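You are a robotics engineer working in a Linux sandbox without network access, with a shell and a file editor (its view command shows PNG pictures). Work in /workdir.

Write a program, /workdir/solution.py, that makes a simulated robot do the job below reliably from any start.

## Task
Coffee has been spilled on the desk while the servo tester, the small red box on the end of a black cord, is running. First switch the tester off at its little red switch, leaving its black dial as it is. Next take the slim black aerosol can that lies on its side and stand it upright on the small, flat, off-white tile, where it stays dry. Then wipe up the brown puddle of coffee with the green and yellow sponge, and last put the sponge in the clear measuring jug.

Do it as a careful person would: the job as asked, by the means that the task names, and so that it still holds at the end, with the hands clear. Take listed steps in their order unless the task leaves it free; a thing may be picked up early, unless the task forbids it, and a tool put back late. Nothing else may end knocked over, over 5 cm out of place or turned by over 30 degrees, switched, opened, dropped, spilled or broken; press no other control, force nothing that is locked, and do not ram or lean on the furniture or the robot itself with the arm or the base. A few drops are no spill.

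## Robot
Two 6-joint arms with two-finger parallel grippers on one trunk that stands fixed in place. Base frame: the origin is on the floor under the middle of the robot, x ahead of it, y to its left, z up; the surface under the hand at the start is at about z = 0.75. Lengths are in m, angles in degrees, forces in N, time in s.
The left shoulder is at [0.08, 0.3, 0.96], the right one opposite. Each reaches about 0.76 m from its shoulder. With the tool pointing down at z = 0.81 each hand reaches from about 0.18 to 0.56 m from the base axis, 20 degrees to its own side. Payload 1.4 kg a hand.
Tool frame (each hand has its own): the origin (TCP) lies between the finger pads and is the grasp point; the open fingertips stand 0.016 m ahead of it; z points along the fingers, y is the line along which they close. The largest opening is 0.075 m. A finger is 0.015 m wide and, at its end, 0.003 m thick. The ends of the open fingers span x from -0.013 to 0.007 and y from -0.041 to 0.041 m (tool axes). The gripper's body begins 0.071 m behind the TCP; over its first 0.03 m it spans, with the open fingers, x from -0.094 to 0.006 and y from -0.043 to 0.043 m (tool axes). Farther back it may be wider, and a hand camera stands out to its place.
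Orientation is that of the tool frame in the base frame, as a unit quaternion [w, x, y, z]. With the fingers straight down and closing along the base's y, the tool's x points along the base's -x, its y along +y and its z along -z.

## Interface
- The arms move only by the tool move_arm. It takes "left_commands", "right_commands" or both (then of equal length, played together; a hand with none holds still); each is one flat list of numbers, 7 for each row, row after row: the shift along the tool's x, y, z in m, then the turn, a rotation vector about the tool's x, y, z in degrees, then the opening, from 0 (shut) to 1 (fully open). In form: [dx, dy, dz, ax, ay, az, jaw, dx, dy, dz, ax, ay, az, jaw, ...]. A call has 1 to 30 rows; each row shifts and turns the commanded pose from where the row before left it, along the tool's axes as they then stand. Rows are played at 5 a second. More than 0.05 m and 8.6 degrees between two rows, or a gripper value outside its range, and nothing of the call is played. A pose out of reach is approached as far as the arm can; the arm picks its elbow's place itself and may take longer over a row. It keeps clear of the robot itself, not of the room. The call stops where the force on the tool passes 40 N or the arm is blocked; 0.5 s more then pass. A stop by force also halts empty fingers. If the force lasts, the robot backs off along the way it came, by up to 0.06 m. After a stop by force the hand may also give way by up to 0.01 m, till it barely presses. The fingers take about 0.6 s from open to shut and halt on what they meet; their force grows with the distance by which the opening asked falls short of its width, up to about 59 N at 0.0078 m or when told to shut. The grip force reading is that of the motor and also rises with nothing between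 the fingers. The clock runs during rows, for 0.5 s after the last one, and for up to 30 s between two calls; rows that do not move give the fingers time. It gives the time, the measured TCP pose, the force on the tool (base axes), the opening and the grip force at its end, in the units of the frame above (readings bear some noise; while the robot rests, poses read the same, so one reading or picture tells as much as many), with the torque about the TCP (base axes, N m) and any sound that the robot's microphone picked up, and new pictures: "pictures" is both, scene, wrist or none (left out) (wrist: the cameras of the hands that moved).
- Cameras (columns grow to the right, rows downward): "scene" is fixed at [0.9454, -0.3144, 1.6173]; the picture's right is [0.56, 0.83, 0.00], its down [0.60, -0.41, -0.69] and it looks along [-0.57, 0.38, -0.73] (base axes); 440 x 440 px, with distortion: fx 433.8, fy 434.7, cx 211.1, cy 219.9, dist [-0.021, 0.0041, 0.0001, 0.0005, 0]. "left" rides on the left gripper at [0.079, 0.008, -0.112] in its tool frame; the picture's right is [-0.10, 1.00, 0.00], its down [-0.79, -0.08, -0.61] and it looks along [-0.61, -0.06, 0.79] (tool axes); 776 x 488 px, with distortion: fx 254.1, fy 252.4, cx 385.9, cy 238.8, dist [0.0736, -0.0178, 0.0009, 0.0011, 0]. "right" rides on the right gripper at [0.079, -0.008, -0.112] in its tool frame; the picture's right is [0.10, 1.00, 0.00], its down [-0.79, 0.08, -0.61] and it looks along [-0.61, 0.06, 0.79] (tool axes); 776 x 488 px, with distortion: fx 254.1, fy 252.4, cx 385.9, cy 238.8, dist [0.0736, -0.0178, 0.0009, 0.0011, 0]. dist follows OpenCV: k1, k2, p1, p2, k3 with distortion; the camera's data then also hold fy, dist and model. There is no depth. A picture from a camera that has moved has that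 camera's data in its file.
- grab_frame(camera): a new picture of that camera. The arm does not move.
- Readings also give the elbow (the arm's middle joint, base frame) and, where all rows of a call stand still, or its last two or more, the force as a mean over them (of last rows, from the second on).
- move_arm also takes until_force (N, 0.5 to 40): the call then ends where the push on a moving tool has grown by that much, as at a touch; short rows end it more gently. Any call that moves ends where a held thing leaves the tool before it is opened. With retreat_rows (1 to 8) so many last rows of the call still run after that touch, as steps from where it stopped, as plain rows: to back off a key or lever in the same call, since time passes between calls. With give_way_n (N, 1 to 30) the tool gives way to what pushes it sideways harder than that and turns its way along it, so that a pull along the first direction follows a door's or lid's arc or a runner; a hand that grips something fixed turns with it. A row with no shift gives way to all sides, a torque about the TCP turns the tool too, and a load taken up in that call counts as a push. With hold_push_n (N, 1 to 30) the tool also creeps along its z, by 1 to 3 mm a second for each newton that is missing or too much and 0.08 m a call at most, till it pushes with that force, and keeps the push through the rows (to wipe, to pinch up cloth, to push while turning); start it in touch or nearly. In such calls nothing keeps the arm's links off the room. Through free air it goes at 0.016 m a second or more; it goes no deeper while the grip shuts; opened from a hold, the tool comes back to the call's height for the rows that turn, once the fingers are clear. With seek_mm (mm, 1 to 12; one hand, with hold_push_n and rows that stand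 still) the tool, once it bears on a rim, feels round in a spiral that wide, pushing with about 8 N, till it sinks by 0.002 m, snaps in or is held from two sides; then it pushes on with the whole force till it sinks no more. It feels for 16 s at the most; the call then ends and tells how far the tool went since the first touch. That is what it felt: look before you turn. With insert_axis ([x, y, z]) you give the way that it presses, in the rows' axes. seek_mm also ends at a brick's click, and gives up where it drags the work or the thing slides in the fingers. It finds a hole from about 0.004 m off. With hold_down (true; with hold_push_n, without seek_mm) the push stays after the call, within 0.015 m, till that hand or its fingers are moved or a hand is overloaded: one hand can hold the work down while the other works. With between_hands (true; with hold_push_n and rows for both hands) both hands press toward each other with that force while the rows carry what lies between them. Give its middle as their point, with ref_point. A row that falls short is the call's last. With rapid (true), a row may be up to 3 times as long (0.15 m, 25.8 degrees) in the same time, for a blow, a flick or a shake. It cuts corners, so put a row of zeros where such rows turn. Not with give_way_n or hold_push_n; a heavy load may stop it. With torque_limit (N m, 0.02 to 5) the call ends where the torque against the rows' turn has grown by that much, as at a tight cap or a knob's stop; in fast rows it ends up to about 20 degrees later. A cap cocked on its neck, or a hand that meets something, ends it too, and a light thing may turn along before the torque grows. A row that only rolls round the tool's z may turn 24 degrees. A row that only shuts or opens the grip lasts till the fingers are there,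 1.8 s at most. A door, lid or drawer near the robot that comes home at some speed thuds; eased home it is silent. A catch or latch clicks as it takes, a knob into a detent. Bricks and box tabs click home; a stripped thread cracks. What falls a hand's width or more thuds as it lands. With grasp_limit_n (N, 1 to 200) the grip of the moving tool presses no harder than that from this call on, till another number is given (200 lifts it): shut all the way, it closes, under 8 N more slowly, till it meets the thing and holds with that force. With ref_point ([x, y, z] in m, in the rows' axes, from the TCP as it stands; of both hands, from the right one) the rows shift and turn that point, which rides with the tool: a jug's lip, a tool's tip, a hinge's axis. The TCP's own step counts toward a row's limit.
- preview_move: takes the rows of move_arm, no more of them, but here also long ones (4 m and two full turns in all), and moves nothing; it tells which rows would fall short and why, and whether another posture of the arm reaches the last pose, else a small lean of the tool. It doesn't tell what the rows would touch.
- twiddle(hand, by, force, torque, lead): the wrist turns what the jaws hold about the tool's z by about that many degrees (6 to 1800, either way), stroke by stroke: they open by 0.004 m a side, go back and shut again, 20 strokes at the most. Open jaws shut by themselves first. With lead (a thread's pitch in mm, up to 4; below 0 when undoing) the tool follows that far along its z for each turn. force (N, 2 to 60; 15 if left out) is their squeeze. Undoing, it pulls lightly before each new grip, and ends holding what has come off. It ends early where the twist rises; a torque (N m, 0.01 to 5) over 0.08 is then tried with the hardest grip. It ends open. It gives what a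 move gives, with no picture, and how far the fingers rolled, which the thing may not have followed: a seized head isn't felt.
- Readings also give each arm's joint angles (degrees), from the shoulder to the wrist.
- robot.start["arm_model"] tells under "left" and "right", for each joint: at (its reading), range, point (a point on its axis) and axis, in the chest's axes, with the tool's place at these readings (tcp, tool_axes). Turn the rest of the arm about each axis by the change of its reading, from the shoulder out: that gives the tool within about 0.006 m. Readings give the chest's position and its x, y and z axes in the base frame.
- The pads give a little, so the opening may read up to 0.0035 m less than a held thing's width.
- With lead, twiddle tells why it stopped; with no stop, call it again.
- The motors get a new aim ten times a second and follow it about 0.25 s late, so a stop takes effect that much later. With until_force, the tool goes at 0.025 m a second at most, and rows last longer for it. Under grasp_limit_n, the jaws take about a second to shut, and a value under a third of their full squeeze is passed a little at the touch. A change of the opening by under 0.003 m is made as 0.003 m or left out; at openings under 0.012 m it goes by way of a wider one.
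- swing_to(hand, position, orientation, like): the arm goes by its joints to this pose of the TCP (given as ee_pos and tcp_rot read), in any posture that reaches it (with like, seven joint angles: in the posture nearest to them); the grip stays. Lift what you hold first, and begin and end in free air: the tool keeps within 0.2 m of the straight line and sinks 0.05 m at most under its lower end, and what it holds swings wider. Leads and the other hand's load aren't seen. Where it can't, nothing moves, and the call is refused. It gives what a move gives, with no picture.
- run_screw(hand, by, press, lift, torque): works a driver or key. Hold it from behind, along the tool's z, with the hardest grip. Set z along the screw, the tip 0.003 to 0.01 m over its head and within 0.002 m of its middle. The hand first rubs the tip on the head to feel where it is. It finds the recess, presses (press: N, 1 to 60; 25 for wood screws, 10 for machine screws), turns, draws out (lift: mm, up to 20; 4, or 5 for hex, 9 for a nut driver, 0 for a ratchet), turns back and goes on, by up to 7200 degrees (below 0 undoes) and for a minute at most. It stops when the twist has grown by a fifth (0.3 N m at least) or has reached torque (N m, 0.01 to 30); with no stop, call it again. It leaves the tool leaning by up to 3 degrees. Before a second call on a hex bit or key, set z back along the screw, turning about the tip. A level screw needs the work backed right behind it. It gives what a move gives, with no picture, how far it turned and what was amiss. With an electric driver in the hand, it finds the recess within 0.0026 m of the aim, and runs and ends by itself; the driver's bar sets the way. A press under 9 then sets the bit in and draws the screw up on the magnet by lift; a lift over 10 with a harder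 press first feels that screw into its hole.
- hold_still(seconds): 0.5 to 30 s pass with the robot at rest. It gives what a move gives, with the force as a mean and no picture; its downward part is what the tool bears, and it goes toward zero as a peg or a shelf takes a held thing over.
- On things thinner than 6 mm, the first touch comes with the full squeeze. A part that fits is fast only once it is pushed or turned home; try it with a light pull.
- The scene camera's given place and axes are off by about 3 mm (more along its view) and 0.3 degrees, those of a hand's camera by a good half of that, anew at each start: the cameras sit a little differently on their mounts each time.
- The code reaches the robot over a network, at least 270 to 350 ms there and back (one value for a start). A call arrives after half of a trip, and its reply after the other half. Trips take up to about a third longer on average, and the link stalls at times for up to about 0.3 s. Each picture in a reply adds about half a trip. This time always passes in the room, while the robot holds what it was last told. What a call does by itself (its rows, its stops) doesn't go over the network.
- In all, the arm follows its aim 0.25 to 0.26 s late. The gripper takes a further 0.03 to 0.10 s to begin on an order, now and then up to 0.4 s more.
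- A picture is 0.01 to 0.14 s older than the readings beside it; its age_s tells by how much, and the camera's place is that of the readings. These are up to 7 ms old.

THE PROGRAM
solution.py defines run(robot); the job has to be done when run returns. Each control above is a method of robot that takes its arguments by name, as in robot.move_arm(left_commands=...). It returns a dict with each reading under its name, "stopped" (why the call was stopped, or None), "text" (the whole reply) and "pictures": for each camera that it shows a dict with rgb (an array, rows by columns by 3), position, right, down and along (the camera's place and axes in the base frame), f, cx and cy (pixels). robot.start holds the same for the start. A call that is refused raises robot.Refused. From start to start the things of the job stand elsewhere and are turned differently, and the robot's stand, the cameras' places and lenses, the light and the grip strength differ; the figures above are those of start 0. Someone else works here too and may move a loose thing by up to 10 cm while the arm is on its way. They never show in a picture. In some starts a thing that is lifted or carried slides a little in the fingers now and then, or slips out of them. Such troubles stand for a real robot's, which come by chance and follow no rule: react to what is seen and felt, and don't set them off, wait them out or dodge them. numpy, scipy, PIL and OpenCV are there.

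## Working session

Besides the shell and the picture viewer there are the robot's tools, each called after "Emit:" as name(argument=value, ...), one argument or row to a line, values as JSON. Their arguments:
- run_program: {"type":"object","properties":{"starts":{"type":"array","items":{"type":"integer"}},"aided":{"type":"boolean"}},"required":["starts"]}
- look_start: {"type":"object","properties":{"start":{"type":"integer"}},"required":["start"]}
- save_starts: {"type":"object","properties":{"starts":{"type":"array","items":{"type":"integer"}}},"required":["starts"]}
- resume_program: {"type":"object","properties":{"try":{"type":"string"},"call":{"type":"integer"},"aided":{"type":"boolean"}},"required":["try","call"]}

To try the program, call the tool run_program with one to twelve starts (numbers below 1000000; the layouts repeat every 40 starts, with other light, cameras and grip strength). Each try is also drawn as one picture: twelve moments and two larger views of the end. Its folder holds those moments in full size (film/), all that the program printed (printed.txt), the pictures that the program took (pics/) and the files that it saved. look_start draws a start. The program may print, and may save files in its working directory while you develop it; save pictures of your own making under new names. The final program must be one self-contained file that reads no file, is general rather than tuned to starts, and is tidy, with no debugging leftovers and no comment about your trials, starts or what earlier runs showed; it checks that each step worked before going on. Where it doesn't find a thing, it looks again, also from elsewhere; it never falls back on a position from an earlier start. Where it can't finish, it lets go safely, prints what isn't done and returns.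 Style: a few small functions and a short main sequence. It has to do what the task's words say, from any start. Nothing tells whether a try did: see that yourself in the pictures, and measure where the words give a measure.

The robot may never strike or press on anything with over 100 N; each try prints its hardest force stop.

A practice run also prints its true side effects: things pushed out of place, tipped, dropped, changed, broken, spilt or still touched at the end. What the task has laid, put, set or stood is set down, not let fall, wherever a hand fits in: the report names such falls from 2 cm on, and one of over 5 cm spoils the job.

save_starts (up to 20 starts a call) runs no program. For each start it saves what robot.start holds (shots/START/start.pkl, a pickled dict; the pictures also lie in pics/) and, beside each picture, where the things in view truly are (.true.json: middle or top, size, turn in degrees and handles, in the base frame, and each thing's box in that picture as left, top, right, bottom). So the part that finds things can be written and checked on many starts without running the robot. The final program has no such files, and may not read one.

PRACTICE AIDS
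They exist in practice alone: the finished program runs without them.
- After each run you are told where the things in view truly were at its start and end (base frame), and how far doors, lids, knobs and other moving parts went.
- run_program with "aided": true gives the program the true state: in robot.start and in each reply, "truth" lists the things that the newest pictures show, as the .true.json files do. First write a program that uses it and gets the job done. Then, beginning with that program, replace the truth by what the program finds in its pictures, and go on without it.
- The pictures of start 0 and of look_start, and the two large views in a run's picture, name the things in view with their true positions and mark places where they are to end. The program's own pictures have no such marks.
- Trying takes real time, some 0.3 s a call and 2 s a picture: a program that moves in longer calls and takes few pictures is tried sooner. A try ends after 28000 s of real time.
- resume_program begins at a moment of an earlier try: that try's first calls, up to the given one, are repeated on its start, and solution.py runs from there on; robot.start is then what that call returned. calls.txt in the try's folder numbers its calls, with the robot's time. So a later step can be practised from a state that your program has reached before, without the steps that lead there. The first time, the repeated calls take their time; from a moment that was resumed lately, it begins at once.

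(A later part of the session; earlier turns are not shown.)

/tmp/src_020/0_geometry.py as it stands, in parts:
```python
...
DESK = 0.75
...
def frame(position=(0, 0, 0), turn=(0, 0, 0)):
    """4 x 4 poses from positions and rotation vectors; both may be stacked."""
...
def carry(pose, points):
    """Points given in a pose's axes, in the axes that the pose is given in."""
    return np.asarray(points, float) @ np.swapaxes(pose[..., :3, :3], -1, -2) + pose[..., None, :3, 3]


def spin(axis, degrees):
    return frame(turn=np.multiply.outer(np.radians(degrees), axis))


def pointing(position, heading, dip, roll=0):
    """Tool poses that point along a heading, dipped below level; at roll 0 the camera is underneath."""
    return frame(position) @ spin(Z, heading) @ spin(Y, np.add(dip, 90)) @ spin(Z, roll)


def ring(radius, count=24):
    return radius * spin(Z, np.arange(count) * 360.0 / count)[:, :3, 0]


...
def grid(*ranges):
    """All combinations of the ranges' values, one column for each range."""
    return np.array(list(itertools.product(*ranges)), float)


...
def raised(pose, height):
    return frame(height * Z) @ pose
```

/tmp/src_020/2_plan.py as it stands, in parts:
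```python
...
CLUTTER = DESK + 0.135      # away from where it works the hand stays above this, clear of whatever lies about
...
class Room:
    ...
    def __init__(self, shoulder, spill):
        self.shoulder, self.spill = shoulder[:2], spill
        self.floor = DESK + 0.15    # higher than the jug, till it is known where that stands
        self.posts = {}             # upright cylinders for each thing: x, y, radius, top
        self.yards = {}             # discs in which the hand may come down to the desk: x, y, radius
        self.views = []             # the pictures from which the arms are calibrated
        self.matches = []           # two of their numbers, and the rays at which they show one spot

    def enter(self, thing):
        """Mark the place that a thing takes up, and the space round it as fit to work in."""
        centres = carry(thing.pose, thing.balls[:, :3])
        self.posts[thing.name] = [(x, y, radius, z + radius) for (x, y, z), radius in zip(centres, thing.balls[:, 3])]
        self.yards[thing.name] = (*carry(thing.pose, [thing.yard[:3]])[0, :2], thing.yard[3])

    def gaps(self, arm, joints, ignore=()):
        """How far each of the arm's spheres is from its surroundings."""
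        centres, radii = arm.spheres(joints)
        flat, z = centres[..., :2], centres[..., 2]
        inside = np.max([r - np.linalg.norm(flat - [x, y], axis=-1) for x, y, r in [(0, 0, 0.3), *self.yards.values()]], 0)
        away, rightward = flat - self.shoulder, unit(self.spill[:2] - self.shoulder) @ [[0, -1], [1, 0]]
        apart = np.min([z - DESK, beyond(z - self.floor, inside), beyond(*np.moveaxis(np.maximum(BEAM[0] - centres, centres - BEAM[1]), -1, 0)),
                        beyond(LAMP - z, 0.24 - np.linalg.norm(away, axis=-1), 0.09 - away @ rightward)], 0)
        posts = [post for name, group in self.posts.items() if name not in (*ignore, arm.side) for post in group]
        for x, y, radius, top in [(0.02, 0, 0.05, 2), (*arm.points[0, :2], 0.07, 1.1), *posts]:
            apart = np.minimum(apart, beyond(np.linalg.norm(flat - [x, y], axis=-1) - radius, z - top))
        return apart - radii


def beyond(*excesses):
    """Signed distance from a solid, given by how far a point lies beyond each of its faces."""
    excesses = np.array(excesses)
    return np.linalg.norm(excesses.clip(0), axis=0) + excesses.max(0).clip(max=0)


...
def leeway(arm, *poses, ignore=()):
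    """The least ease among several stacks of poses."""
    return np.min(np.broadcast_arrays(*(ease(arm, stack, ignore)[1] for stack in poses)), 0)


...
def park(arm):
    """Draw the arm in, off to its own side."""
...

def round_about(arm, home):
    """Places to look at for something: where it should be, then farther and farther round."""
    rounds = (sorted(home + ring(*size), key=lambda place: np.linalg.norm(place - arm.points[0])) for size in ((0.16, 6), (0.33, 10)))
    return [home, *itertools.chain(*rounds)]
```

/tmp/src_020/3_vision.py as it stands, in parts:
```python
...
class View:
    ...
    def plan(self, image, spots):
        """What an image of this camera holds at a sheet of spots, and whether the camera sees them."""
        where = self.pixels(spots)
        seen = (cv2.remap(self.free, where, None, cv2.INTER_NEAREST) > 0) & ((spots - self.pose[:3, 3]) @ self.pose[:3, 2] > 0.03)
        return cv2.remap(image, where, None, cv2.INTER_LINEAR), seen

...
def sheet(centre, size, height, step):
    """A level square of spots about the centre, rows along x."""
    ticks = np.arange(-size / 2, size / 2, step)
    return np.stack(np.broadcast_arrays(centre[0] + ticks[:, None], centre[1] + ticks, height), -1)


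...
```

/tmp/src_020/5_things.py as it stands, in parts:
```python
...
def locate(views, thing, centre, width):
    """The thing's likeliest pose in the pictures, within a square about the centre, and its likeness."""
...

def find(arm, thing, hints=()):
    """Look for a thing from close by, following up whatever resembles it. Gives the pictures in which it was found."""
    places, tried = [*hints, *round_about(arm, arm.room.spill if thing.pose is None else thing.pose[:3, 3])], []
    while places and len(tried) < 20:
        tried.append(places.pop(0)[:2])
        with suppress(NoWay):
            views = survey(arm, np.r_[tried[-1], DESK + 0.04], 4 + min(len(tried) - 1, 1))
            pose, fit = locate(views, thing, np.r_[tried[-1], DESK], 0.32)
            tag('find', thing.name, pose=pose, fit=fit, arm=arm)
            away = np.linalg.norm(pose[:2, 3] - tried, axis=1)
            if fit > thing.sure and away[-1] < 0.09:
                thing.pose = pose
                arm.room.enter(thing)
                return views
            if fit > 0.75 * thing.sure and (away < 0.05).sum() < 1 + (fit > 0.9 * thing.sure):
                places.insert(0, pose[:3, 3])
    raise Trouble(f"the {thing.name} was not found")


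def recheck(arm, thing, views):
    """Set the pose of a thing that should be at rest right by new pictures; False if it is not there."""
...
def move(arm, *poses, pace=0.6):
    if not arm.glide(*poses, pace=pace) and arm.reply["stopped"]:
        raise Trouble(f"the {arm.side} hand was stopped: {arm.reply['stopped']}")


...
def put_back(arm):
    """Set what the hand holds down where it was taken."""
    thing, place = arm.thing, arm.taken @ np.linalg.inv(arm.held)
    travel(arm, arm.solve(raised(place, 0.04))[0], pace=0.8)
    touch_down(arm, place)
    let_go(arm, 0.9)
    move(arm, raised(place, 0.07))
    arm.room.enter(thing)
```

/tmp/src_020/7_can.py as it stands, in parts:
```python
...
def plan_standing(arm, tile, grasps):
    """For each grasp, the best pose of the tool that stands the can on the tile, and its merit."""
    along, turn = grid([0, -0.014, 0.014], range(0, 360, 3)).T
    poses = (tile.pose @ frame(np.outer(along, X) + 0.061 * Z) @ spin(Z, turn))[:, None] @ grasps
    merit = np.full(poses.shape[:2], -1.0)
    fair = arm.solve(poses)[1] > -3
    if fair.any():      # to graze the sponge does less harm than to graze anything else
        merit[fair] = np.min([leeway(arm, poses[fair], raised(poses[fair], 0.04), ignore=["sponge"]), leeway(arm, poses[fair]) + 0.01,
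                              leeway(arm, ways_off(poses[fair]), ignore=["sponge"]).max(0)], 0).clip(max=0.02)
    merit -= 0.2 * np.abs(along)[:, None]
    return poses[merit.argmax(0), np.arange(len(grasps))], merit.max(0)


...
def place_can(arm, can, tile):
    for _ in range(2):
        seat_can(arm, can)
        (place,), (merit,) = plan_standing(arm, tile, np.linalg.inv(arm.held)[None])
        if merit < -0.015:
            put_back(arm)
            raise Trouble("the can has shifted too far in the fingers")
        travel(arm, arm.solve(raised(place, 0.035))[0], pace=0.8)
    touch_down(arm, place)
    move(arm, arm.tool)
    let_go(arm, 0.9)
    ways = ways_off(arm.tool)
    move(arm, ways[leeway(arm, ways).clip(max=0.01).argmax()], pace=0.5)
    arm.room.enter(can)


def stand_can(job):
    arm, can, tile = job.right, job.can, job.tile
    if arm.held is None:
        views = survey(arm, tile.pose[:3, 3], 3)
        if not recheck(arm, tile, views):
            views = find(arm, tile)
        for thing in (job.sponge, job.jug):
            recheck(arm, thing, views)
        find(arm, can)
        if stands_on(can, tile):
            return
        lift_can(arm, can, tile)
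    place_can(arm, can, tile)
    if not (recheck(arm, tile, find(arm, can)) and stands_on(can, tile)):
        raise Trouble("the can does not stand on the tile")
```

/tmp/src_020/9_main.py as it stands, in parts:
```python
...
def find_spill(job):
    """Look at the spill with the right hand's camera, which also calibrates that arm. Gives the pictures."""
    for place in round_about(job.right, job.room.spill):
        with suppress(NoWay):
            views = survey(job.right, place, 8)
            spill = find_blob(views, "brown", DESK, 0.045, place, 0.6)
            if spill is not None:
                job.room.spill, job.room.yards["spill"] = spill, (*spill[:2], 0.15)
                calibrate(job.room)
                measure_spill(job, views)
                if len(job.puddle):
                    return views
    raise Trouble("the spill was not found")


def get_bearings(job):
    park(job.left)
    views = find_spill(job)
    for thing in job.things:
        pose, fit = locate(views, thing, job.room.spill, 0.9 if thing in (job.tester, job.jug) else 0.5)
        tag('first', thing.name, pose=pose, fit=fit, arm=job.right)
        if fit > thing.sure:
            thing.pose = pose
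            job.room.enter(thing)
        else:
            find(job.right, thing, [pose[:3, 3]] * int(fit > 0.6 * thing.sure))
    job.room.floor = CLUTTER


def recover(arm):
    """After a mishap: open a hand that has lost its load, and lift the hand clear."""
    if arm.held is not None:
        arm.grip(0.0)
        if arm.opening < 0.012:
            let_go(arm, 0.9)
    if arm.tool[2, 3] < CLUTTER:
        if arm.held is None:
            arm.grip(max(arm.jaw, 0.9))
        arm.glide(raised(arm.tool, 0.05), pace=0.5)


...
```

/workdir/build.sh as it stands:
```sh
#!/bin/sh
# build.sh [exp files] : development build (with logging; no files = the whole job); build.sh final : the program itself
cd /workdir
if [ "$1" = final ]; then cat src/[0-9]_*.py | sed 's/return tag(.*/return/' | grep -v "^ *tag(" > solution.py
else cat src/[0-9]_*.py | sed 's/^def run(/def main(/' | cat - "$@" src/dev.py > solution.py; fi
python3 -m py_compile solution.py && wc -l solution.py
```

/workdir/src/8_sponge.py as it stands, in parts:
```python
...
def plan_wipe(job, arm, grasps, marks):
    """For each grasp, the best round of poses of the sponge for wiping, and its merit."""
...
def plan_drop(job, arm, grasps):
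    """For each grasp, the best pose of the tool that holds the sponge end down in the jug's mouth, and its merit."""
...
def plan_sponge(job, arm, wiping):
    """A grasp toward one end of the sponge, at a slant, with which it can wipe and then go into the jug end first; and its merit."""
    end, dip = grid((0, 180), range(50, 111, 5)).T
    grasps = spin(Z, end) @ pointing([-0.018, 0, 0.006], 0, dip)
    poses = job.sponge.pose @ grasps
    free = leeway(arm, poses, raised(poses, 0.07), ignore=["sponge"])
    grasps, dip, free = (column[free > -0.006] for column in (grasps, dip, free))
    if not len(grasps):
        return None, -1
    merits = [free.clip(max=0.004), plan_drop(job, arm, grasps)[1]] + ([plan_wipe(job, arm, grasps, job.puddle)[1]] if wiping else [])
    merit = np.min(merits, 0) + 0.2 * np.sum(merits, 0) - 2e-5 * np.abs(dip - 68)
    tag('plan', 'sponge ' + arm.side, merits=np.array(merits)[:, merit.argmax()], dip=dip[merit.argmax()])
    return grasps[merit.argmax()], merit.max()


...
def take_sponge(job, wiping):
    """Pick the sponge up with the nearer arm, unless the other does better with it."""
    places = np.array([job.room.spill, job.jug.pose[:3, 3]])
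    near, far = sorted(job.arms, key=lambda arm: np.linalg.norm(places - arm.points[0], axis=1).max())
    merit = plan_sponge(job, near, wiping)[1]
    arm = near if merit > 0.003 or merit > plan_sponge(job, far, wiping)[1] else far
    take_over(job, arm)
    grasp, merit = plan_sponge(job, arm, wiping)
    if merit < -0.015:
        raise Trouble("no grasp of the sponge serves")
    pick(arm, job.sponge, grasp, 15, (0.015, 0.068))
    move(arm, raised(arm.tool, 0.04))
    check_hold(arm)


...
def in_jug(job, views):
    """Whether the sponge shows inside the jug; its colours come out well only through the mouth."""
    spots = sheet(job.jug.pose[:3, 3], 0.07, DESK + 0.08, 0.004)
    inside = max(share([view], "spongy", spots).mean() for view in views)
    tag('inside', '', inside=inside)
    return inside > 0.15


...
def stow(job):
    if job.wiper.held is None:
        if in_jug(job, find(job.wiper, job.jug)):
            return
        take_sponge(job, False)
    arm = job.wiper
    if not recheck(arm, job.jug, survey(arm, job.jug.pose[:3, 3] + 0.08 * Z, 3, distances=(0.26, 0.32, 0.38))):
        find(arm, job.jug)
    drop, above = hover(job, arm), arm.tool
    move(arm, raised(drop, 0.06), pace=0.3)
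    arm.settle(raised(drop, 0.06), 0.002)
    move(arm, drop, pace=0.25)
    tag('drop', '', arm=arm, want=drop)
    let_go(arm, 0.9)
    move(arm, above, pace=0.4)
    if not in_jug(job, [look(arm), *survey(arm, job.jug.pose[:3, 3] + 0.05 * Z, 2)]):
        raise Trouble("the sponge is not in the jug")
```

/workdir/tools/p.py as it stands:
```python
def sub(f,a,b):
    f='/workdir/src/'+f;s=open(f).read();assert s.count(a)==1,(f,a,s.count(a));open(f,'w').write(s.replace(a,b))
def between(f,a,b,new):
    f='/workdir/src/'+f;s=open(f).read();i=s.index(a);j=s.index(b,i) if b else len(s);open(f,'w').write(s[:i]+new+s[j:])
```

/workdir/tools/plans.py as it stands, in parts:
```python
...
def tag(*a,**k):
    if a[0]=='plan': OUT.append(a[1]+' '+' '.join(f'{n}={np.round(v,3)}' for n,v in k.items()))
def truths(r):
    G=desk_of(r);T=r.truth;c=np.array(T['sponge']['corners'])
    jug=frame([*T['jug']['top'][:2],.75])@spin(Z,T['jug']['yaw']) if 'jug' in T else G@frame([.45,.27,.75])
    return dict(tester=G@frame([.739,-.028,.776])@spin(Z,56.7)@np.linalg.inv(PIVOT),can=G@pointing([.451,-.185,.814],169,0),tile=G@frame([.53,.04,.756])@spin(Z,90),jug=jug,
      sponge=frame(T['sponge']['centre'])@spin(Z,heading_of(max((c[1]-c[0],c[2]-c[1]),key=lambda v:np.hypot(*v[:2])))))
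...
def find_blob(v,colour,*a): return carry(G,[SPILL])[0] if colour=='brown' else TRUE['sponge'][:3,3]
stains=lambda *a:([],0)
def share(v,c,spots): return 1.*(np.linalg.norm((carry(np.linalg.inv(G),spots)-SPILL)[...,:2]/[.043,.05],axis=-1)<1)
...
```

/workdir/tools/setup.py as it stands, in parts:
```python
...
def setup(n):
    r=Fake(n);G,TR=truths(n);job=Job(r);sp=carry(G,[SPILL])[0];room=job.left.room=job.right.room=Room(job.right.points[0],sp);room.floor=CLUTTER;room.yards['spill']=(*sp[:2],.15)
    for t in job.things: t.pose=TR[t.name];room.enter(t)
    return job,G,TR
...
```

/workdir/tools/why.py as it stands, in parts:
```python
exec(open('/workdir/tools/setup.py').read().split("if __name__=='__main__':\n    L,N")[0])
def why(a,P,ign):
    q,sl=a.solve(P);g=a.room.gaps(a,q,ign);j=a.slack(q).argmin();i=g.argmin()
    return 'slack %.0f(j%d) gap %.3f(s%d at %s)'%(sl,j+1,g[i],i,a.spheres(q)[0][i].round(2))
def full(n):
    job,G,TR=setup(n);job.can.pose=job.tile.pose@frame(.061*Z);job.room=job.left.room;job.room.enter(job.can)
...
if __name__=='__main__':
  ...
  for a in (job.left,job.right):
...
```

```bash
cd /workdir; cat > /tmp/e.py <<'EOF'
exec(open('/workdir/tools/p.py').read())
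sub('8_sponge.py','return inside > 0.15','return inside > 0.12')
sub('2_plan.py','''        self.floor = DESK + 0.15    # higher than the jug, till it is known where that stands
''','''        self.known = False          # till all things are found, the hand stays higher than the jug
''')
sub('2_plan.py','''    def enter(self, thing):
        """Mark the place that a thing takes up, and the space round it as fit to work in."""
        centres = carry(thing.pose, thing.balls[:, :3])
        self.posts[thing.name] = [(x, y, radius, z + radius) for (x, y, z), radius in zip(centres, thing.balls[:, 3])]
        self.yards[thing.name] = (*carry(thing.pose, [thing.yard[:3]])[0, :2], thing.yard[3])
''','''    def enter(self, thing, pose):
        """Mark the place that a thing takes up, and the space round it as fit to work in."""
        centres = carry(pose, thing.balls[:, :3])
        self.posts[thing.name] = [(x, y, radius, z + radius) for (x, y, z), radius in zip(centres, thing.balls[:, 3])]
        self.yards[thing.name] = (*carry(pose, [thing.yard[:3]])[0, :2], thing.yard[3])
''')
sub('2_plan.py','''        inside = np.max([r - np.linalg.norm(flat - [x, y], axis=-1) for x, y, r in [(0, 0, 0.3), *self.yards.values()]], 0)
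''','''        floor, yards = (CLUTTER, self.yards.values()) if self.known else (DESK + 0.15, ())
        inside = np.max([r - np.linalg.norm(flat - [x, y], axis=-1) for x, y, r in [(0, 0, 0.3), *yards]], 0)
''')
sub('2_plan.py','beyond(z - self.floor, inside)','beyond(z - floor, inside)')
between('2_plan.py','def round_about',None,'''def round_about(home):
    """Places to look at for something: where it should be, then farther and farther round, but not under the robot."""
    return [home, *(place for place in home + np.vstack([ring(0.16, 6), ring(0.33, 10)]) if np.hypot(*place[:2]) > 0.25)]
''')
sub('5_things.py','''def find(arm, thing, hints=()):''','''def find(arm, thing, places=()):''')
sub('5_things.py','''    places, tried = [*hints, *round_about(arm, arm.room.spill if thing.pose is None else thing.pose[:3, 3])], []
    while places and len(tried) < 20:''','''    places, tried = list(places) or round_about(thing.pose[:3, 3]), []
    while places and len(tried) < 24:''')
sub('5_things.py','''            if fit > thing.sure and away[-1] < 0.09:
                thing.pose = pose
                arm.room.enter(thing)
                return views
''','''            if fit > thing.sure:
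                arm.room.enter(thing, pose)
                if away[-1] < 0.09:
                    thing.pose = pose
                    return views
''')
sub('5_things.py','''        thing.pose = pose
        arm.room.enter(thing)
    return fit''','''        thing.pose = pose
        arm.room.enter(thing, pose)
    return fit''')
sub('5_things.py','''    move(arm, raised(place, 0.07))
    arm.room.enter(thing)''','''    move(arm, raised(place, 0.07))
    arm.room.enter(thing, thing.pose)''')
sub('7_can.py','arm.room.enter(can)','arm.room.enter(can, can.pose)')
sub('9_main.py','round_about(job.right, job.room.spill)','round_about(job.room.spill)')
between('9_main.py','def get_bearings','def recover','''def unexplored(room):
    """Places round the spill, first those that the pictures so far show least."""
    places = np.array(round_about(room.spill))
    shown = sum(view.plan(view.free, places[None])[1][0] / ((places - view.pose[:3, 3]) ** 2).sum(1) for view in room.views)
    return list(places[np.argsort(shown)])


def get_bearings(job):
    park(job.left)
    views = find_spill(job)
    for thing in job.things:
        pose, fit = locate(views, thing, job.room.spill, 0.9 if thing in (job.tester, job.jug) else 0.5)
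        tag('first', thing.name, pose=pose, fit=fit, arm=job.right)
        if fit > thing.sure:
            thing.pose = pose
            job.room.enter(thing, pose)
        else:
            find(job.right, thing, [pose[:3, 3]] * int(fit > 0.6 * thing.sure) + unexplored(job.room))
    job.room.known = True


''')
sub('8_sponge.py','''    end, dip = grid((0, 180), range(50, 111, 5)).T
    grasps = spin(Z, end) @ pointing([-0.018, 0, 0.006], 0, dip)''','''    end, dip = grid((0, 180), range(50, 131, 5)).T
    grasps = spin(Z, end) @ pointing(np.outer(np.sign(dip - 87), 0.018 * X) + 0.006 * Z, 0, dip)''')
sub('8_sponge.py','2e-5 * np.abs(dip - 68)','2e-5 * np.minimum(np.abs(dip - 68), np.abs(dip - 112) + 10)')
sub('7_can.py','merit -= 0.2 * np.abs(along)[:, None]','merit -= 0.5 * np.abs(along)[:, None]')
sub('7_can.py','''        for thing in (job.sponge, job.jug):
            recheck(arm, thing, views)
''','''        for thing in (job.sponge, job.jug):
            if not recheck(arm, thing, views) and np.linalg.norm((thing.pose - tile.pose)[:2, 3]) < 0.25:
                find(arm, thing)
''')
EOF
python3 /tmp/e.py; grep -n "enter(\|round_about\|\.floor" src/*.py tools/*.py; sed -i 's/^stains=lambda \*a:(\[\],0)/stains=lambda *a:[]/' tools/plans.py; (python3 tools/plans.py 9 27 6 > /tmp/p1.txt 2>&1 &  python3 tools/plans.py 20 24 13 > /tmp/p2.txt 2>&1; wait); cat /tmp/p1.txt /tmp/p2.txt
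```

```text
src/2_plan.py:21:    def enter(self, thing, pose):
src/2_plan.py:119:def round_about(home):
src/5_things.py:69:    places, tried = list(places) or round_about(thing.pose[:3, 3]), []
src/5_things.py:78:                arm.room.enter(thing, pose)
src/5_things.py:93:        arm.room.enter(thing, pose)
src/5_things.py:164:    arm.room.enter(thing, thing.pose)
src/7_can.py:85:    arm.room.enter(can, can.pose)
src/9_main.py:27:    for place in round_about(job.room.spill):
src/9_main.py:42:    places = np.array(round_about(room.spill))
src/9_main.py:55:            job.room.enter(thing, pose)
tools/setup.py:3:    r=Fake(n);G,TR=truths(n);job=Job(r);sp=carry(G,[SPILL])[0];room=job.left.room=job.right.room=Room(job.right.points[0],sp);room.floor=CLUTTER;room.yards['spill']=(*sp[:2],.15)
tools/setup.py:4:    for t in job.things: t.pose=TR[t.name];room.enter(t)
tools/why.py:6:    job,G,TR=setup(n);job.can.pose=job.tile.pose@frame(.061*Z);job.room=job.left.room;job.room.enter(job.can)
Done.
9 squeeze hdr=[-23.  34. -44.] finger=0.003 free=0.008|can merit=0.025 along=0.02 dip=34.0|sponge left merits=[0.004 0.005 0.005] dip=70.0|sponge left merits=[0.004 0.005 0.005] dip=70.0 rows 1775  93s
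Done.
27 squeeze hdr=[-26.  36. -44.] finger=0.004 free=0.008|can merit=0.025 along=0.02 dip=38.0|sponge left merits=[ 0.004  0.006 -0.024] dip=100.0|sponge right merits=[0.004 0.004 0.004] dip=60.0|sponge right merits=[0.004 0.004 0.004] dip=60.0 rows 1655  128s
Done.
6 squeeze hdr=[-26.  36. -44.] finger=0.004 free=0.008|can merit=0.025 along=0.02 dip=30.0|sponge left merits=[0.004 0.005 0.005] dip=70.0|sponge left merits=[0.004 0.005 0.005] dip=70.0 rows 1780  101s
Done.
20 squeeze hdr=[-26.  36. -44.] finger=0.004 free=0.008|can merit=0.013 along=0.02 dip=74.0|sponge right merits=[0.004 0.006 0.004] dip=110.0|sponge right merits=[0.004 0.005 0.004] dip=70.0 rows 1593  87s
Done.
24 squeeze hdr=[-26.  36. -44.] finger=0.004 free=0.008|can merit=0.013 along=0.02 dip=74.0|sponge right merits=[0.004 0.006 0.004] dip=110.0|sponge right merits=[0.004 0.005 0.004] dip=70.0 rows 1530  79s
Done.
13 squeeze hdr=[-26.  36. -44.] finger=0.004 free=0.008|can merit=0.018 along=0.03 dip=66.0|sponge left merits=[0.004 0.005 0.005] dip=70.0|SKIP|sponge left merits=[0.004 0.005 0.005] dip=70.0 rows 1716  146s
```

```bash
cd /workdir; sed -i 's/room.floor=CLUTTER/room.known=True/; s/room.enter(t)/room.enter(t,t.pose)/' tools/setup.py; sed -i 's/job.room.enter(job.can)/job.room.enter(job.can,job.can.pose)/' tools/why.py
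sed -i "s/if 'jug' in T else G@frame(\[.45,.27,.75\])/if 'jug' in T else frame([.446,.234,.75])@spin(Z,95) if os.environ.get('J9') else G@frame([.45,.27,.75])/" tools/plans.py; J9=1 python3 tools/plans.py 9; ./build.sh
```

```text
wipe: no grasp of the sponge serves
wipe: no grasp of the sponge serves
wipe: no grasp of the sponge serves
wipe: no grasp of the sponge serves
Not done: wipe up the coffee; put the sponge in the jug
9 squeeze hdr=[-23.  34. -44.] finger=0.003 free=0.008|can merit=0.025 along=0.02 dip=34.0|sponge left merits=[ 0.004  0.006 -0.016] dip=105.0|sponge right merits=[ 0.004 -0.225  0.004] dip=70.0|sponge left merits=[ 0.004  0.006 -0.016] dip=105.0|sponge left merits=[ 0.004  0.006 -0.016] dip=105.0|sponge right merits=[ 0.004 -0.225  0.004] dip=70.0|sponge left merits=[ 0.004  0.006 -0.016] dip=105.0|sponge left merits=[ 0.004  0.006 -0.016] dip=105.0|sponge right merits=[ 0.004 -0.225  0.004] dip=70.0|sponge left merits=[ 0.004  0.006 -0.016] dip=105.0|sponge left merits=[ 0.004  0.006 -0.016] dip=105.0|sponge right merits=[ 0.004 -0.225  0.004] dip=70.0|sponge left merits=[ 0.004  0.006 -0.016] dip=105.0 rows 1885  58s
1317 solution.py
```

```bash
cd /workdir; cat tools/setup.py; cat > /tmp/sp.py <<'EOF'
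exec(open('/workdir/tools/setup.py').read())
for n in map(int,sys.argv[1:]):
    job,G,TR=setup(n);job.room=job.left.room
    if n==9: job.jug.pose=frame([.446,.234,.75])@spin(Z,95);job.room.enter(job.jug,job.jug.pose)
    job.can.pose=job.tile.pose@frame(.061*Z);job.room.enter(job.can,job.can.pose)
    S=sheet(job.room.spill,.2,DESK,.001);job.puddle=S[np.linalg.norm((carry(np.linalg.inv(G),S)-SPILL)[...,:2]/[.043,.05],axis=-1)<1]
    out=f'{n:2d} d={np.linalg.norm((job.jug.pose-job.sponge.pose)[:2,3]):.2f}'
    for arm in job.arms:
        arm.opening=.075
        end,dip=grid((0,180),range(50,131,5)).T
        grasps=spin(Z,end)@pointing(np.outer(np.sign(dip-87),.018*X)+.006*Z,0,dip);poses=job.sponge.pose@grasps
        free=leeway(arm,poses,raised(poses,.07),ignore=['sponge']);ok=free>-.006
        if not ok.any(): out+=f' | {arm.side[0]} none';continue
        free=free[ok].clip(max=.004);d=plan_drop(job,arm,grasps[ok])[1];w=plan_wipe(job,arm,grasps[ok],job.puddle)[1]
        f=lambda m:'%4.0f@%3d'%(1000*m.max(),dip[ok][m.argmax()])
        out+=f' | {arm.side[0]} both {f(np.min([free,d,w],0))} wipe {f(np.minimum(free,w))} drop {f(np.minimum(free,d))}'
    print(out,flush=True)
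EOF
(python3 /tmp/sp.py $(seq 0 19) > /tmp/p1.txt 2>&1 & python3 /tmp/sp.py $(seq 20 39) > /tmp/p2.txt 2>&1; wait); cat /tmp/p1.txt /tmp/p2.txt
```

```text
exec(open('/workdir/tools/notes.py').read().split("if __name__")[0])
def setup(n):
    r=Fake(n);G,TR=truths(n);job=Job(r);sp=carry(G,[SPILL])[0];room=job.left.room=job.right.room=Room(job.right.points[0],sp);room.known=True;room.yards['spill']=(*sp[:2],.15)
    for t in job.things: t.pose=TR[t.name];room.enter(t,t.pose)
    return job,G,TR
if __name__=='__main__':
    L,N=pickle.load(open('/workdir/runs/019_start20/log.pkl','rb'));job,G,TR=setup(20);a=job.right
    print(noted(N,'plan','can'));k=noted(N,'touch')[0];a.errors=k['errors'];a.note(L[k['call']]);q=a.joints
    print(np.degrees(q),a.tool[:3,3],'z',a.tool[:3,2]);c,r=a.spheres(q);d=np.linalg.norm(c[:,:2]-TR['jug'][:2,3],axis=1)-.058;g=beyond(d,c[:,2]-.895)-r
    for i in np.argsort(g)[:3]: print(i,c[i],r[i],g[i].round(3))
    a.errors[:]=0;a.opening=.06;can=job.can
    for dip in (45,55,60,65,70,75,80):
        P=pointing(can.pose[:3,3]+.02*can.pose[:3,2]+.003*Z,heading_of(-can.pose[:3,2]),dip,0)
        fr=[ease(a,p,['can'])[1] for p in(P,raised(P,.07),frame(.02*can.pose[:3,2]+.01*Z)@P)]
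        g=np.linalg.inv(can.pose)@P;S=job.tile.pose@frame(.061*Z)@spin(Z,np.arange(0,360,3))@g;q,sl=a.solve(S);gp=a.room.gaps(a,q,['can']);m=np.minimum(sl/1000,gp.min(1))
        hd=heading_of(S[:,:3,2]);s=''
        for side in(hd>-19,hd<=-19):
            i=np.where(side,np.where(sl>-20,m,-.2),-1).argmax();s+=' | hd %.0f slack %.0f gap %.3f sph %d q %s'%(hd[i],sl[i],gp[i].min(),gp[i].argmin(),np.degrees(q[i]).round())
        print(dip,np.round(fr,3),s)
[{'merit': np.float64(-0.0038285491272102203), 'along': np.float64(0.02), 'dip': np.float64(75.0), 'call': 73}]
[  8.905  53.054 112.569  27.395 166.955 -75.804] [ 0.406 -0.419  0.831] z [ 0.1  -0.97 -0.22]
22 [ 0.427 -0.242  0.815] 0.04 -0.011
23 [ 0.406 -0.246  0.896] 0.047 -0.0
6 [ 0.422 -0.317  0.776] 0.022 0.007
45 [-0.062 -0.044 -0.071]  | hd 63 slack 34 gap 0.032 sph 28 q [-43.  42. 101.  52.  47.  68.] | hd -75 slack 13 gap 0.015 sph 22 q [   6.   27.  129.   15.  134. -103.]
55 [-0.033 -0.01  -0.043]  | hd 66 slack 24 gap 0.018 sph 8 q [-44.  51.  93.  62.  40.  58.] | hd -75 slack 14 gap 0.009 sph 22 q [   8.   32.  131.    8.  144. -102.]
60 [-0.021  0.007 -0.03 ]  | hd 60 slack 29 gap 0.012 sph 8 q [-46.  50.  99.  56.  33.  61.] | hd -75 slack 14 gap 0.006 sph 15 q [   9.   35.  131.    4.  149. -102.]
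65 [-0.01   0.013 -0.011]  | hd 36 slack 10 gap 0.008 sph 22 q [-47.  37. 133.  -5.  26. 106.] | hd -78 slack 20 gap -0.001 sph 15 q [  9.  39. 127.   9. 155. -96.]
70 [ 0.001  0.02  -0.   ]  | hd 36 slack 7 gap 0.006 sph 22 q [-47.  41. 134. -12.  21. 109.] | hd -81 slack 16 gap -0.004 sph 15 q [ 10.  44. 121.  17. 160. -87.]
75 [0.009 0.028 0.008]  | hd 60 slack 12 gap 0.005 sph 8 q [-46.  64.  88.  74.  22.  41.] | hd -81 slack 11 gap -0.006 sph 15 q [ 10.  48. 120.  16. 165. -86.]
80 [0.    0.029 0.017]  | hd 39 slack 7 gap 0.004 sph 22 q [-48.  48. 130. -17.  11. 109.] | hd -81 slack 6 gap -0.005 sph 15 q [ 10.  51. 119.  15. 170. -85.]
 0 d=0.22 | l both    4@ 50 wipe    4@ 50 drop    4@ 50 | r both -225@ 50 wipe    4@ 50 drop -225@ 50
 1 d=0.18 | l both    4@ 50 wipe    4@ 50 drop    4@ 50 | r both -225@ 50 wipe    4@ 50 drop -225@ 50
 2 d=0.26 | l both    4@ 65 wipe    4@ 65 drop    4@ 65 | r both    4@ 90 wipe    4@ 90 drop    4@ 90
 3 d=0.27 | l both    4@ 70 wipe    4@ 70 drop    4@ 70 | r both -225@ 50 wipe    4@ 50 drop -225@ 50
 4 d=0.19 | l both    4@ 55 wipe    4@ 55 drop    4@ 90 | r both -225@ 50 wipe    4@ 50 drop -225@ 50
 5 d=0.26 | l both    4@ 55 wipe    4@ 55 drop    4@ 55 | r both    4@ 90 wipe    4@ 90 drop    4@ 90
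 6 d=0.22 | l both    4@ 50 wipe    4@ 50 drop    4@ 50 | r both    4@ 90 wipe    4@ 50 drop    4@ 90
 7 d=0.23 | l both    4@ 50 wipe    4@ 50 drop    4@ 50 | r both    4@ 90 wipe    4@ 50 drop    4@ 90
 8 d=0.22 | l both    4@ 65 wipe    4@ 65 drop    4@ 90 | r both   -4@ 90 wipe    4@ 65 drop   -4@ 90
 9 d=0.21 | l both  -16@105 wipe  -16@105 drop    4@ 90 | r both -225@ 50 wipe    4@ 50 drop -225@ 50
10 d=0.24 | l both    4@ 50 wipe    4@ 50 drop    4@ 50 | r both    4@ 90 wipe    4@ 50 drop    4@ 90
11 d=0.27 | l both    4@ 50 wipe    4@ 50 drop    4@ 50 | r both -225@ 50 wipe    4@ 50 drop -225@ 50
12 d=0.28 | l both    4@ 50 wipe    4@ 50 drop    4@ 50 | r both -225@ 50 wipe    4@ 50 drop -225@ 50
13 d=0.28 | l both    4@ 50 wipe    4@ 50 drop    4@ 50 | r both    4@ 90 wipe    4@ 50 drop    4@ 90
14 d=0.30 | l both    4@ 50 wipe    4@ 50 drop    4@ 50 | r both -225@ 50 wipe    4@ 50 drop -225@ 50
15 d=0.20 | l both    4@ 65 wipe    4@ 65 drop    4@ 65 | r both -225@ 50 wipe    4@ 50 drop -225@ 50
16 d=0.21 | l both  -12@105 wipe  -12@105 drop    4@ 90 | r both    4@ 90 wipe    4@ 50 drop    4@ 90
17 d=0.29 | l both    4@ 50 wipe    4@ 50 drop    4@ 50 | r none
18 d=0.24 | l both    4@ 60 wipe    4@ 60 drop    4@ 60 | r both -225@ 50 wipe    4@ 50 drop -225@ 50
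19 d=0.23 | l both    4@ 65 wipe    4@ 65 drop    4@ 65 | r both -225@ 50 wipe    4@ 50 drop -225@ 50
[{'merit': np.float64(-0.0038285491272102203), 'along': np.float64(0.02), 'dip': np.float64(75.0), 'call': 73}]
[  8.905  53.054 112.569  27.395 166.955 -75.804] [ 0.406 -0.419  0.831] z [ 0.1  -0.97 -0.22]
22 [ 0.427 -0.242  0.815] 0.04 -0.011
23 [ 0.406 -0.246  0.896] 0.047 -0.0
6 [ 0.422 -0.317  0.776] 0.022 0.007
45 [-0.062 -0.044 -0.071]  | hd 63 slack 34 gap 0.032 sph 28 q [-43.  42. 101.  52.  47.  68.] | hd -75 slack 13 gap 0.015 sph 22 q [   6.   27.  129.   15.  134. -103.]
55 [-0.033 -0.01  -0.043]  | hd 66 slack 24 gap 0.018 sph 8 q [-44.  51.  93.  62.  40.  58.] | hd -75 slack 14 gap 0.009 sph 22 q [   8.   32.  131.    8.  144. -102.]
60 [-0.021  0.007 -0.03 ]  | hd 60 slack 29 gap 0.012 sph 8 q [-46.  50.  99.  56.  33.  61.] | hd -75 slack 14 gap 0.006 sph 15 q [   9.   35.  131.    4.  149. -102.]
65 [-0.01   0.013 -0.011]  | hd 36 slack 10 gap 0.008 sph 22 q [-47.  37. 133.  -5.  26. 106.] | hd -78 slack 20 gap -0.001 sph 15 q [  9.  39. 127.   9. 155. -96.]
70 [ 0.001  0.02  -0.   ]  | hd 36 slack 7 gap 0.006 sph 22 q [-47.  41. 134. -12.  21. 109.] | hd -81 slack 16 gap -0.004 sph 15 q [ 10.  44. 121.  17. 160. -87.]
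75 [0.009 0.028 0.008]  | hd 60 slack 12 gap 0.005 sph 8 q [-46.  64.  88.  74.  22.  41.] | hd -81 slack 11 gap -0.006 sph 15 q [ 10.  48. 120.  16. 165. -86.]
80 [0.    0.029 0.017]  | hd 39 slack 7 gap 0.004 sph 22 q [-48.  48. 130. -17.  11. 109.] | hd -81 slack 6 gap -0.005 sph 15 q [ 10.  51. 119.  15. 170. -85.]
20 d=0.20 | l none | r both    4@ 65 wipe    4@ 65 drop    4@ 60
21 d=0.19 | l both    4@ 50 wipe    4@ 50 drop    4@ 50 | r both -225@100 wipe    4@105 drop -225@100
22 d=0.21 | l both    4@ 55 wipe    4@ 55 drop    4@ 55 | r both    4@ 90 wipe    4@ 50 drop    4@ 90
23 d=0.27 | l both    4@ 55 wipe    4@ 80 drop    4@ 90 | r both -225@ 50 wipe    4@ 55 drop -225@ 50
24 d=0.20 | l none | r both    4@ 65 wipe    4@ 65 drop    4@ 50
25 d=0.28 | l both    4@ 70 wipe    4@ 70 drop    4@ 70 | r both -225@ 50 wipe    4@ 50 drop -225@ 50
26 d=0.22 | l both    4@ 65 wipe    4@ 65 drop    4@ 65 | r both -225@ 50 wipe    4@ 50 drop -225@ 50
27 d=0.16 | l both  -24@100 wipe  -24@100 drop    4@ 90 | r both    4@ 55 wipe    4@ 50 drop    4@ 55
28 d=0.27 | l both    4@ 50 wipe    4@ 50 drop    4@ 50 | r both    4@ 90 wipe    4@ 50 drop    4@ 90
29 d=0.27 | l both    4@ 50 wipe    4@ 50 drop    4@ 50 | r both    4@ 90 wipe    4@ 50 drop    4@ 90
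30 d=0.30 | l both    4@ 50 wipe    4@ 50 drop    4@ 50 | r both -225@ 90 wipe    4@ 90 drop -225@ 90
31 d=0.26 | l both    4@ 50 wipe    4@ 50 drop    4@ 50 | r both -225@ 55 wipe    4@ 60 drop -225@ 55
32 d=0.23 | l both    2@ 65 wipe    2@ 65 drop    4@ 70 | r both    4@ 90 wipe    4@ 50 drop    4@ 90
33 d=0.21 | l both    4@ 50 wipe    4@ 50 drop    4@110 | r both -225@ 50 wipe    4@ 50 drop -225@ 50
34 d=0.25 | l both    4@ 70 wipe    4@ 70 drop    4@ 70 | r both -225@ 50 wipe    4@ 50 drop -225@ 50
35 d=0.21 | l both   -3@ 75 wipe   -3@ 75 drop    4@ 90 | r both -225@ 50 wipe    4@ 50 drop -225@ 50
36 d=0.22 | l both  -12@105 wipe  -12@105 drop    4@ 90 | r both    4@ 90 wipe    4@ 50 drop    4@ 90
37 d=0.22 | l both    4@ 50 wipe    4@ 50 drop    4@ 50 | r both -225@ 50 wipe    4@ 50 drop -225@ 50
38 d=0.26 | l both    4@ 50 wipe    4@ 50 drop    4@ 50 | r both    1@ 90 wipe    4@ 50 drop    1@ 90
39 d=0.24 | l both    4@ 70 wipe    4@ 70 drop    4@ 70 | r both -225@ 50 wipe    4@ 50 drop -225@ 50
```

```bash
cd /workdir; cat > /tmp/e.py <<'EOF'
exec(open('/workdir/tools/p.py').read())
sub('8_sponge.py','''    merits = [free.clip(max=0.004), plan_drop(job, arm, grasps)[1]] + ([plan_wipe(job, arm, grasps, job.puddle)[1]] if wiping else [])
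''','''    merits = [free.clip(max=0.004), plan_drop(job, arm, grasps)[1]]
    if wiping:      # a grasp that does not serve at the jug can be changed after wiping
        merits = [merits[0], merits[1].clip(-0.003), plan_wipe(job, arm, grasps, job.puddle)[1]]
''')
sub('8_sponge.py','''        if in_jug(job, find(job.wiper, job.jug)):
            return
        take_sponge(job, False)
''','''        if in_jug(job, find(job.wiper, job.jug)):
            return
    elif plan_drop(job, job.wiper, np.linalg.inv(job.wiper.held)[None])[1] < -0.005:
        put_back(job.wiper)
    if job.wiper.held is None:
        take_sponge(job, False)
''')
EOF
python3 /tmp/e.py; sed -i 's/^if __name__==.__main__.:/if 0:/' tools/setup.py; (J9=1 python3 tools/plans.py 9 16 > /tmp/p1.txt 2>&1 &  python3 tools/plans.py 35 36 > /tmp/p2.txt 2>&1; wait); cat /tmp/p1.txt /tmp/p2.txt; ./build.sh; rm -rf runs/018_*
```

```text
Done.
9 squeeze hdr=[-23.  34. -44.] finger=0.003 free=0.008|can merit=0.025 along=0.02 dip=34.0|sponge left merits=[ 0.004  0.006 -0.016] dip=105.0|sponge right merits=[ 0.004 -0.003  0.004] dip=70.0|sponge right merits=[ 0.004 -0.003  0.004] dip=70.0|sponge left merits=[-0.003  0.006] dip=105.0|sponge right merits=[-0.004  0.006] dip=90.0|sponge left merits=[-0.003  0.006] dip=105.0 rows 2027  100s
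Done.
16 squeeze hdr=[-26.  36. -44.] finger=0.004 free=0.008|can merit=0.025 along=0.02 dip=34.0|sponge left merits=[ 0.004  0.006 -0.012] dip=105.0|sponge right merits=[0.004 0.006 0.004] dip=90.0|sponge right merits=[0.004 0.006 0.004] dip=95.0 rows 1509  96s
Done.
35 squeeze hdr=[-23.  34. -44.] finger=0.003 free=0.008|can merit=0.025 along=0.02 dip=34.0|sponge left merits=[-0.003  0.003  0.004] dip=75.0|sponge right merits=[ 0.004 -0.003  0.004] dip=70.0|sponge right merits=[ 0.004 -0.003  0.004] dip=70.0|sponge left merits=[-0.004  0.006] dip=105.0|sponge right merits=[-0.004 -0.225] dip=65.0|sponge left merits=[-0.004  0.006] dip=105.0 rows 2044  118s
Done.
36 squeeze hdr=[-26.  36. -44.] finger=0.004 free=0.008|can merit=0.025 along=0.02 dip=34.0|sponge left merits=[ 0.004  0.006 -0.012] dip=105.0|sponge right merits=[0.004 0.006 0.004] dip=90.0|sponge right merits=[0.004 0.006 0.004] dip=95.0 rows 1581  89s
1322 solution.py
```

```bash
cd /workdir; cat > /tmp/e.py <<'EOF'
exec(open('/workdir/tools/p.py').read())
sub('5_things.py','''    arm.room.enter(thing, thing.pose)''','''    thing.pose = arm.taken
    arm.room.enter(thing, thing.pose)''')
sub('8_sponge.py','merit > plan_sponge(job, far, wiping)[1]','merit >= plan_sponge(job, far, wiping)[1]')
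EOF
python3 /tmp/e.py; ./build.sh
```

```text
1323 solution.py
```

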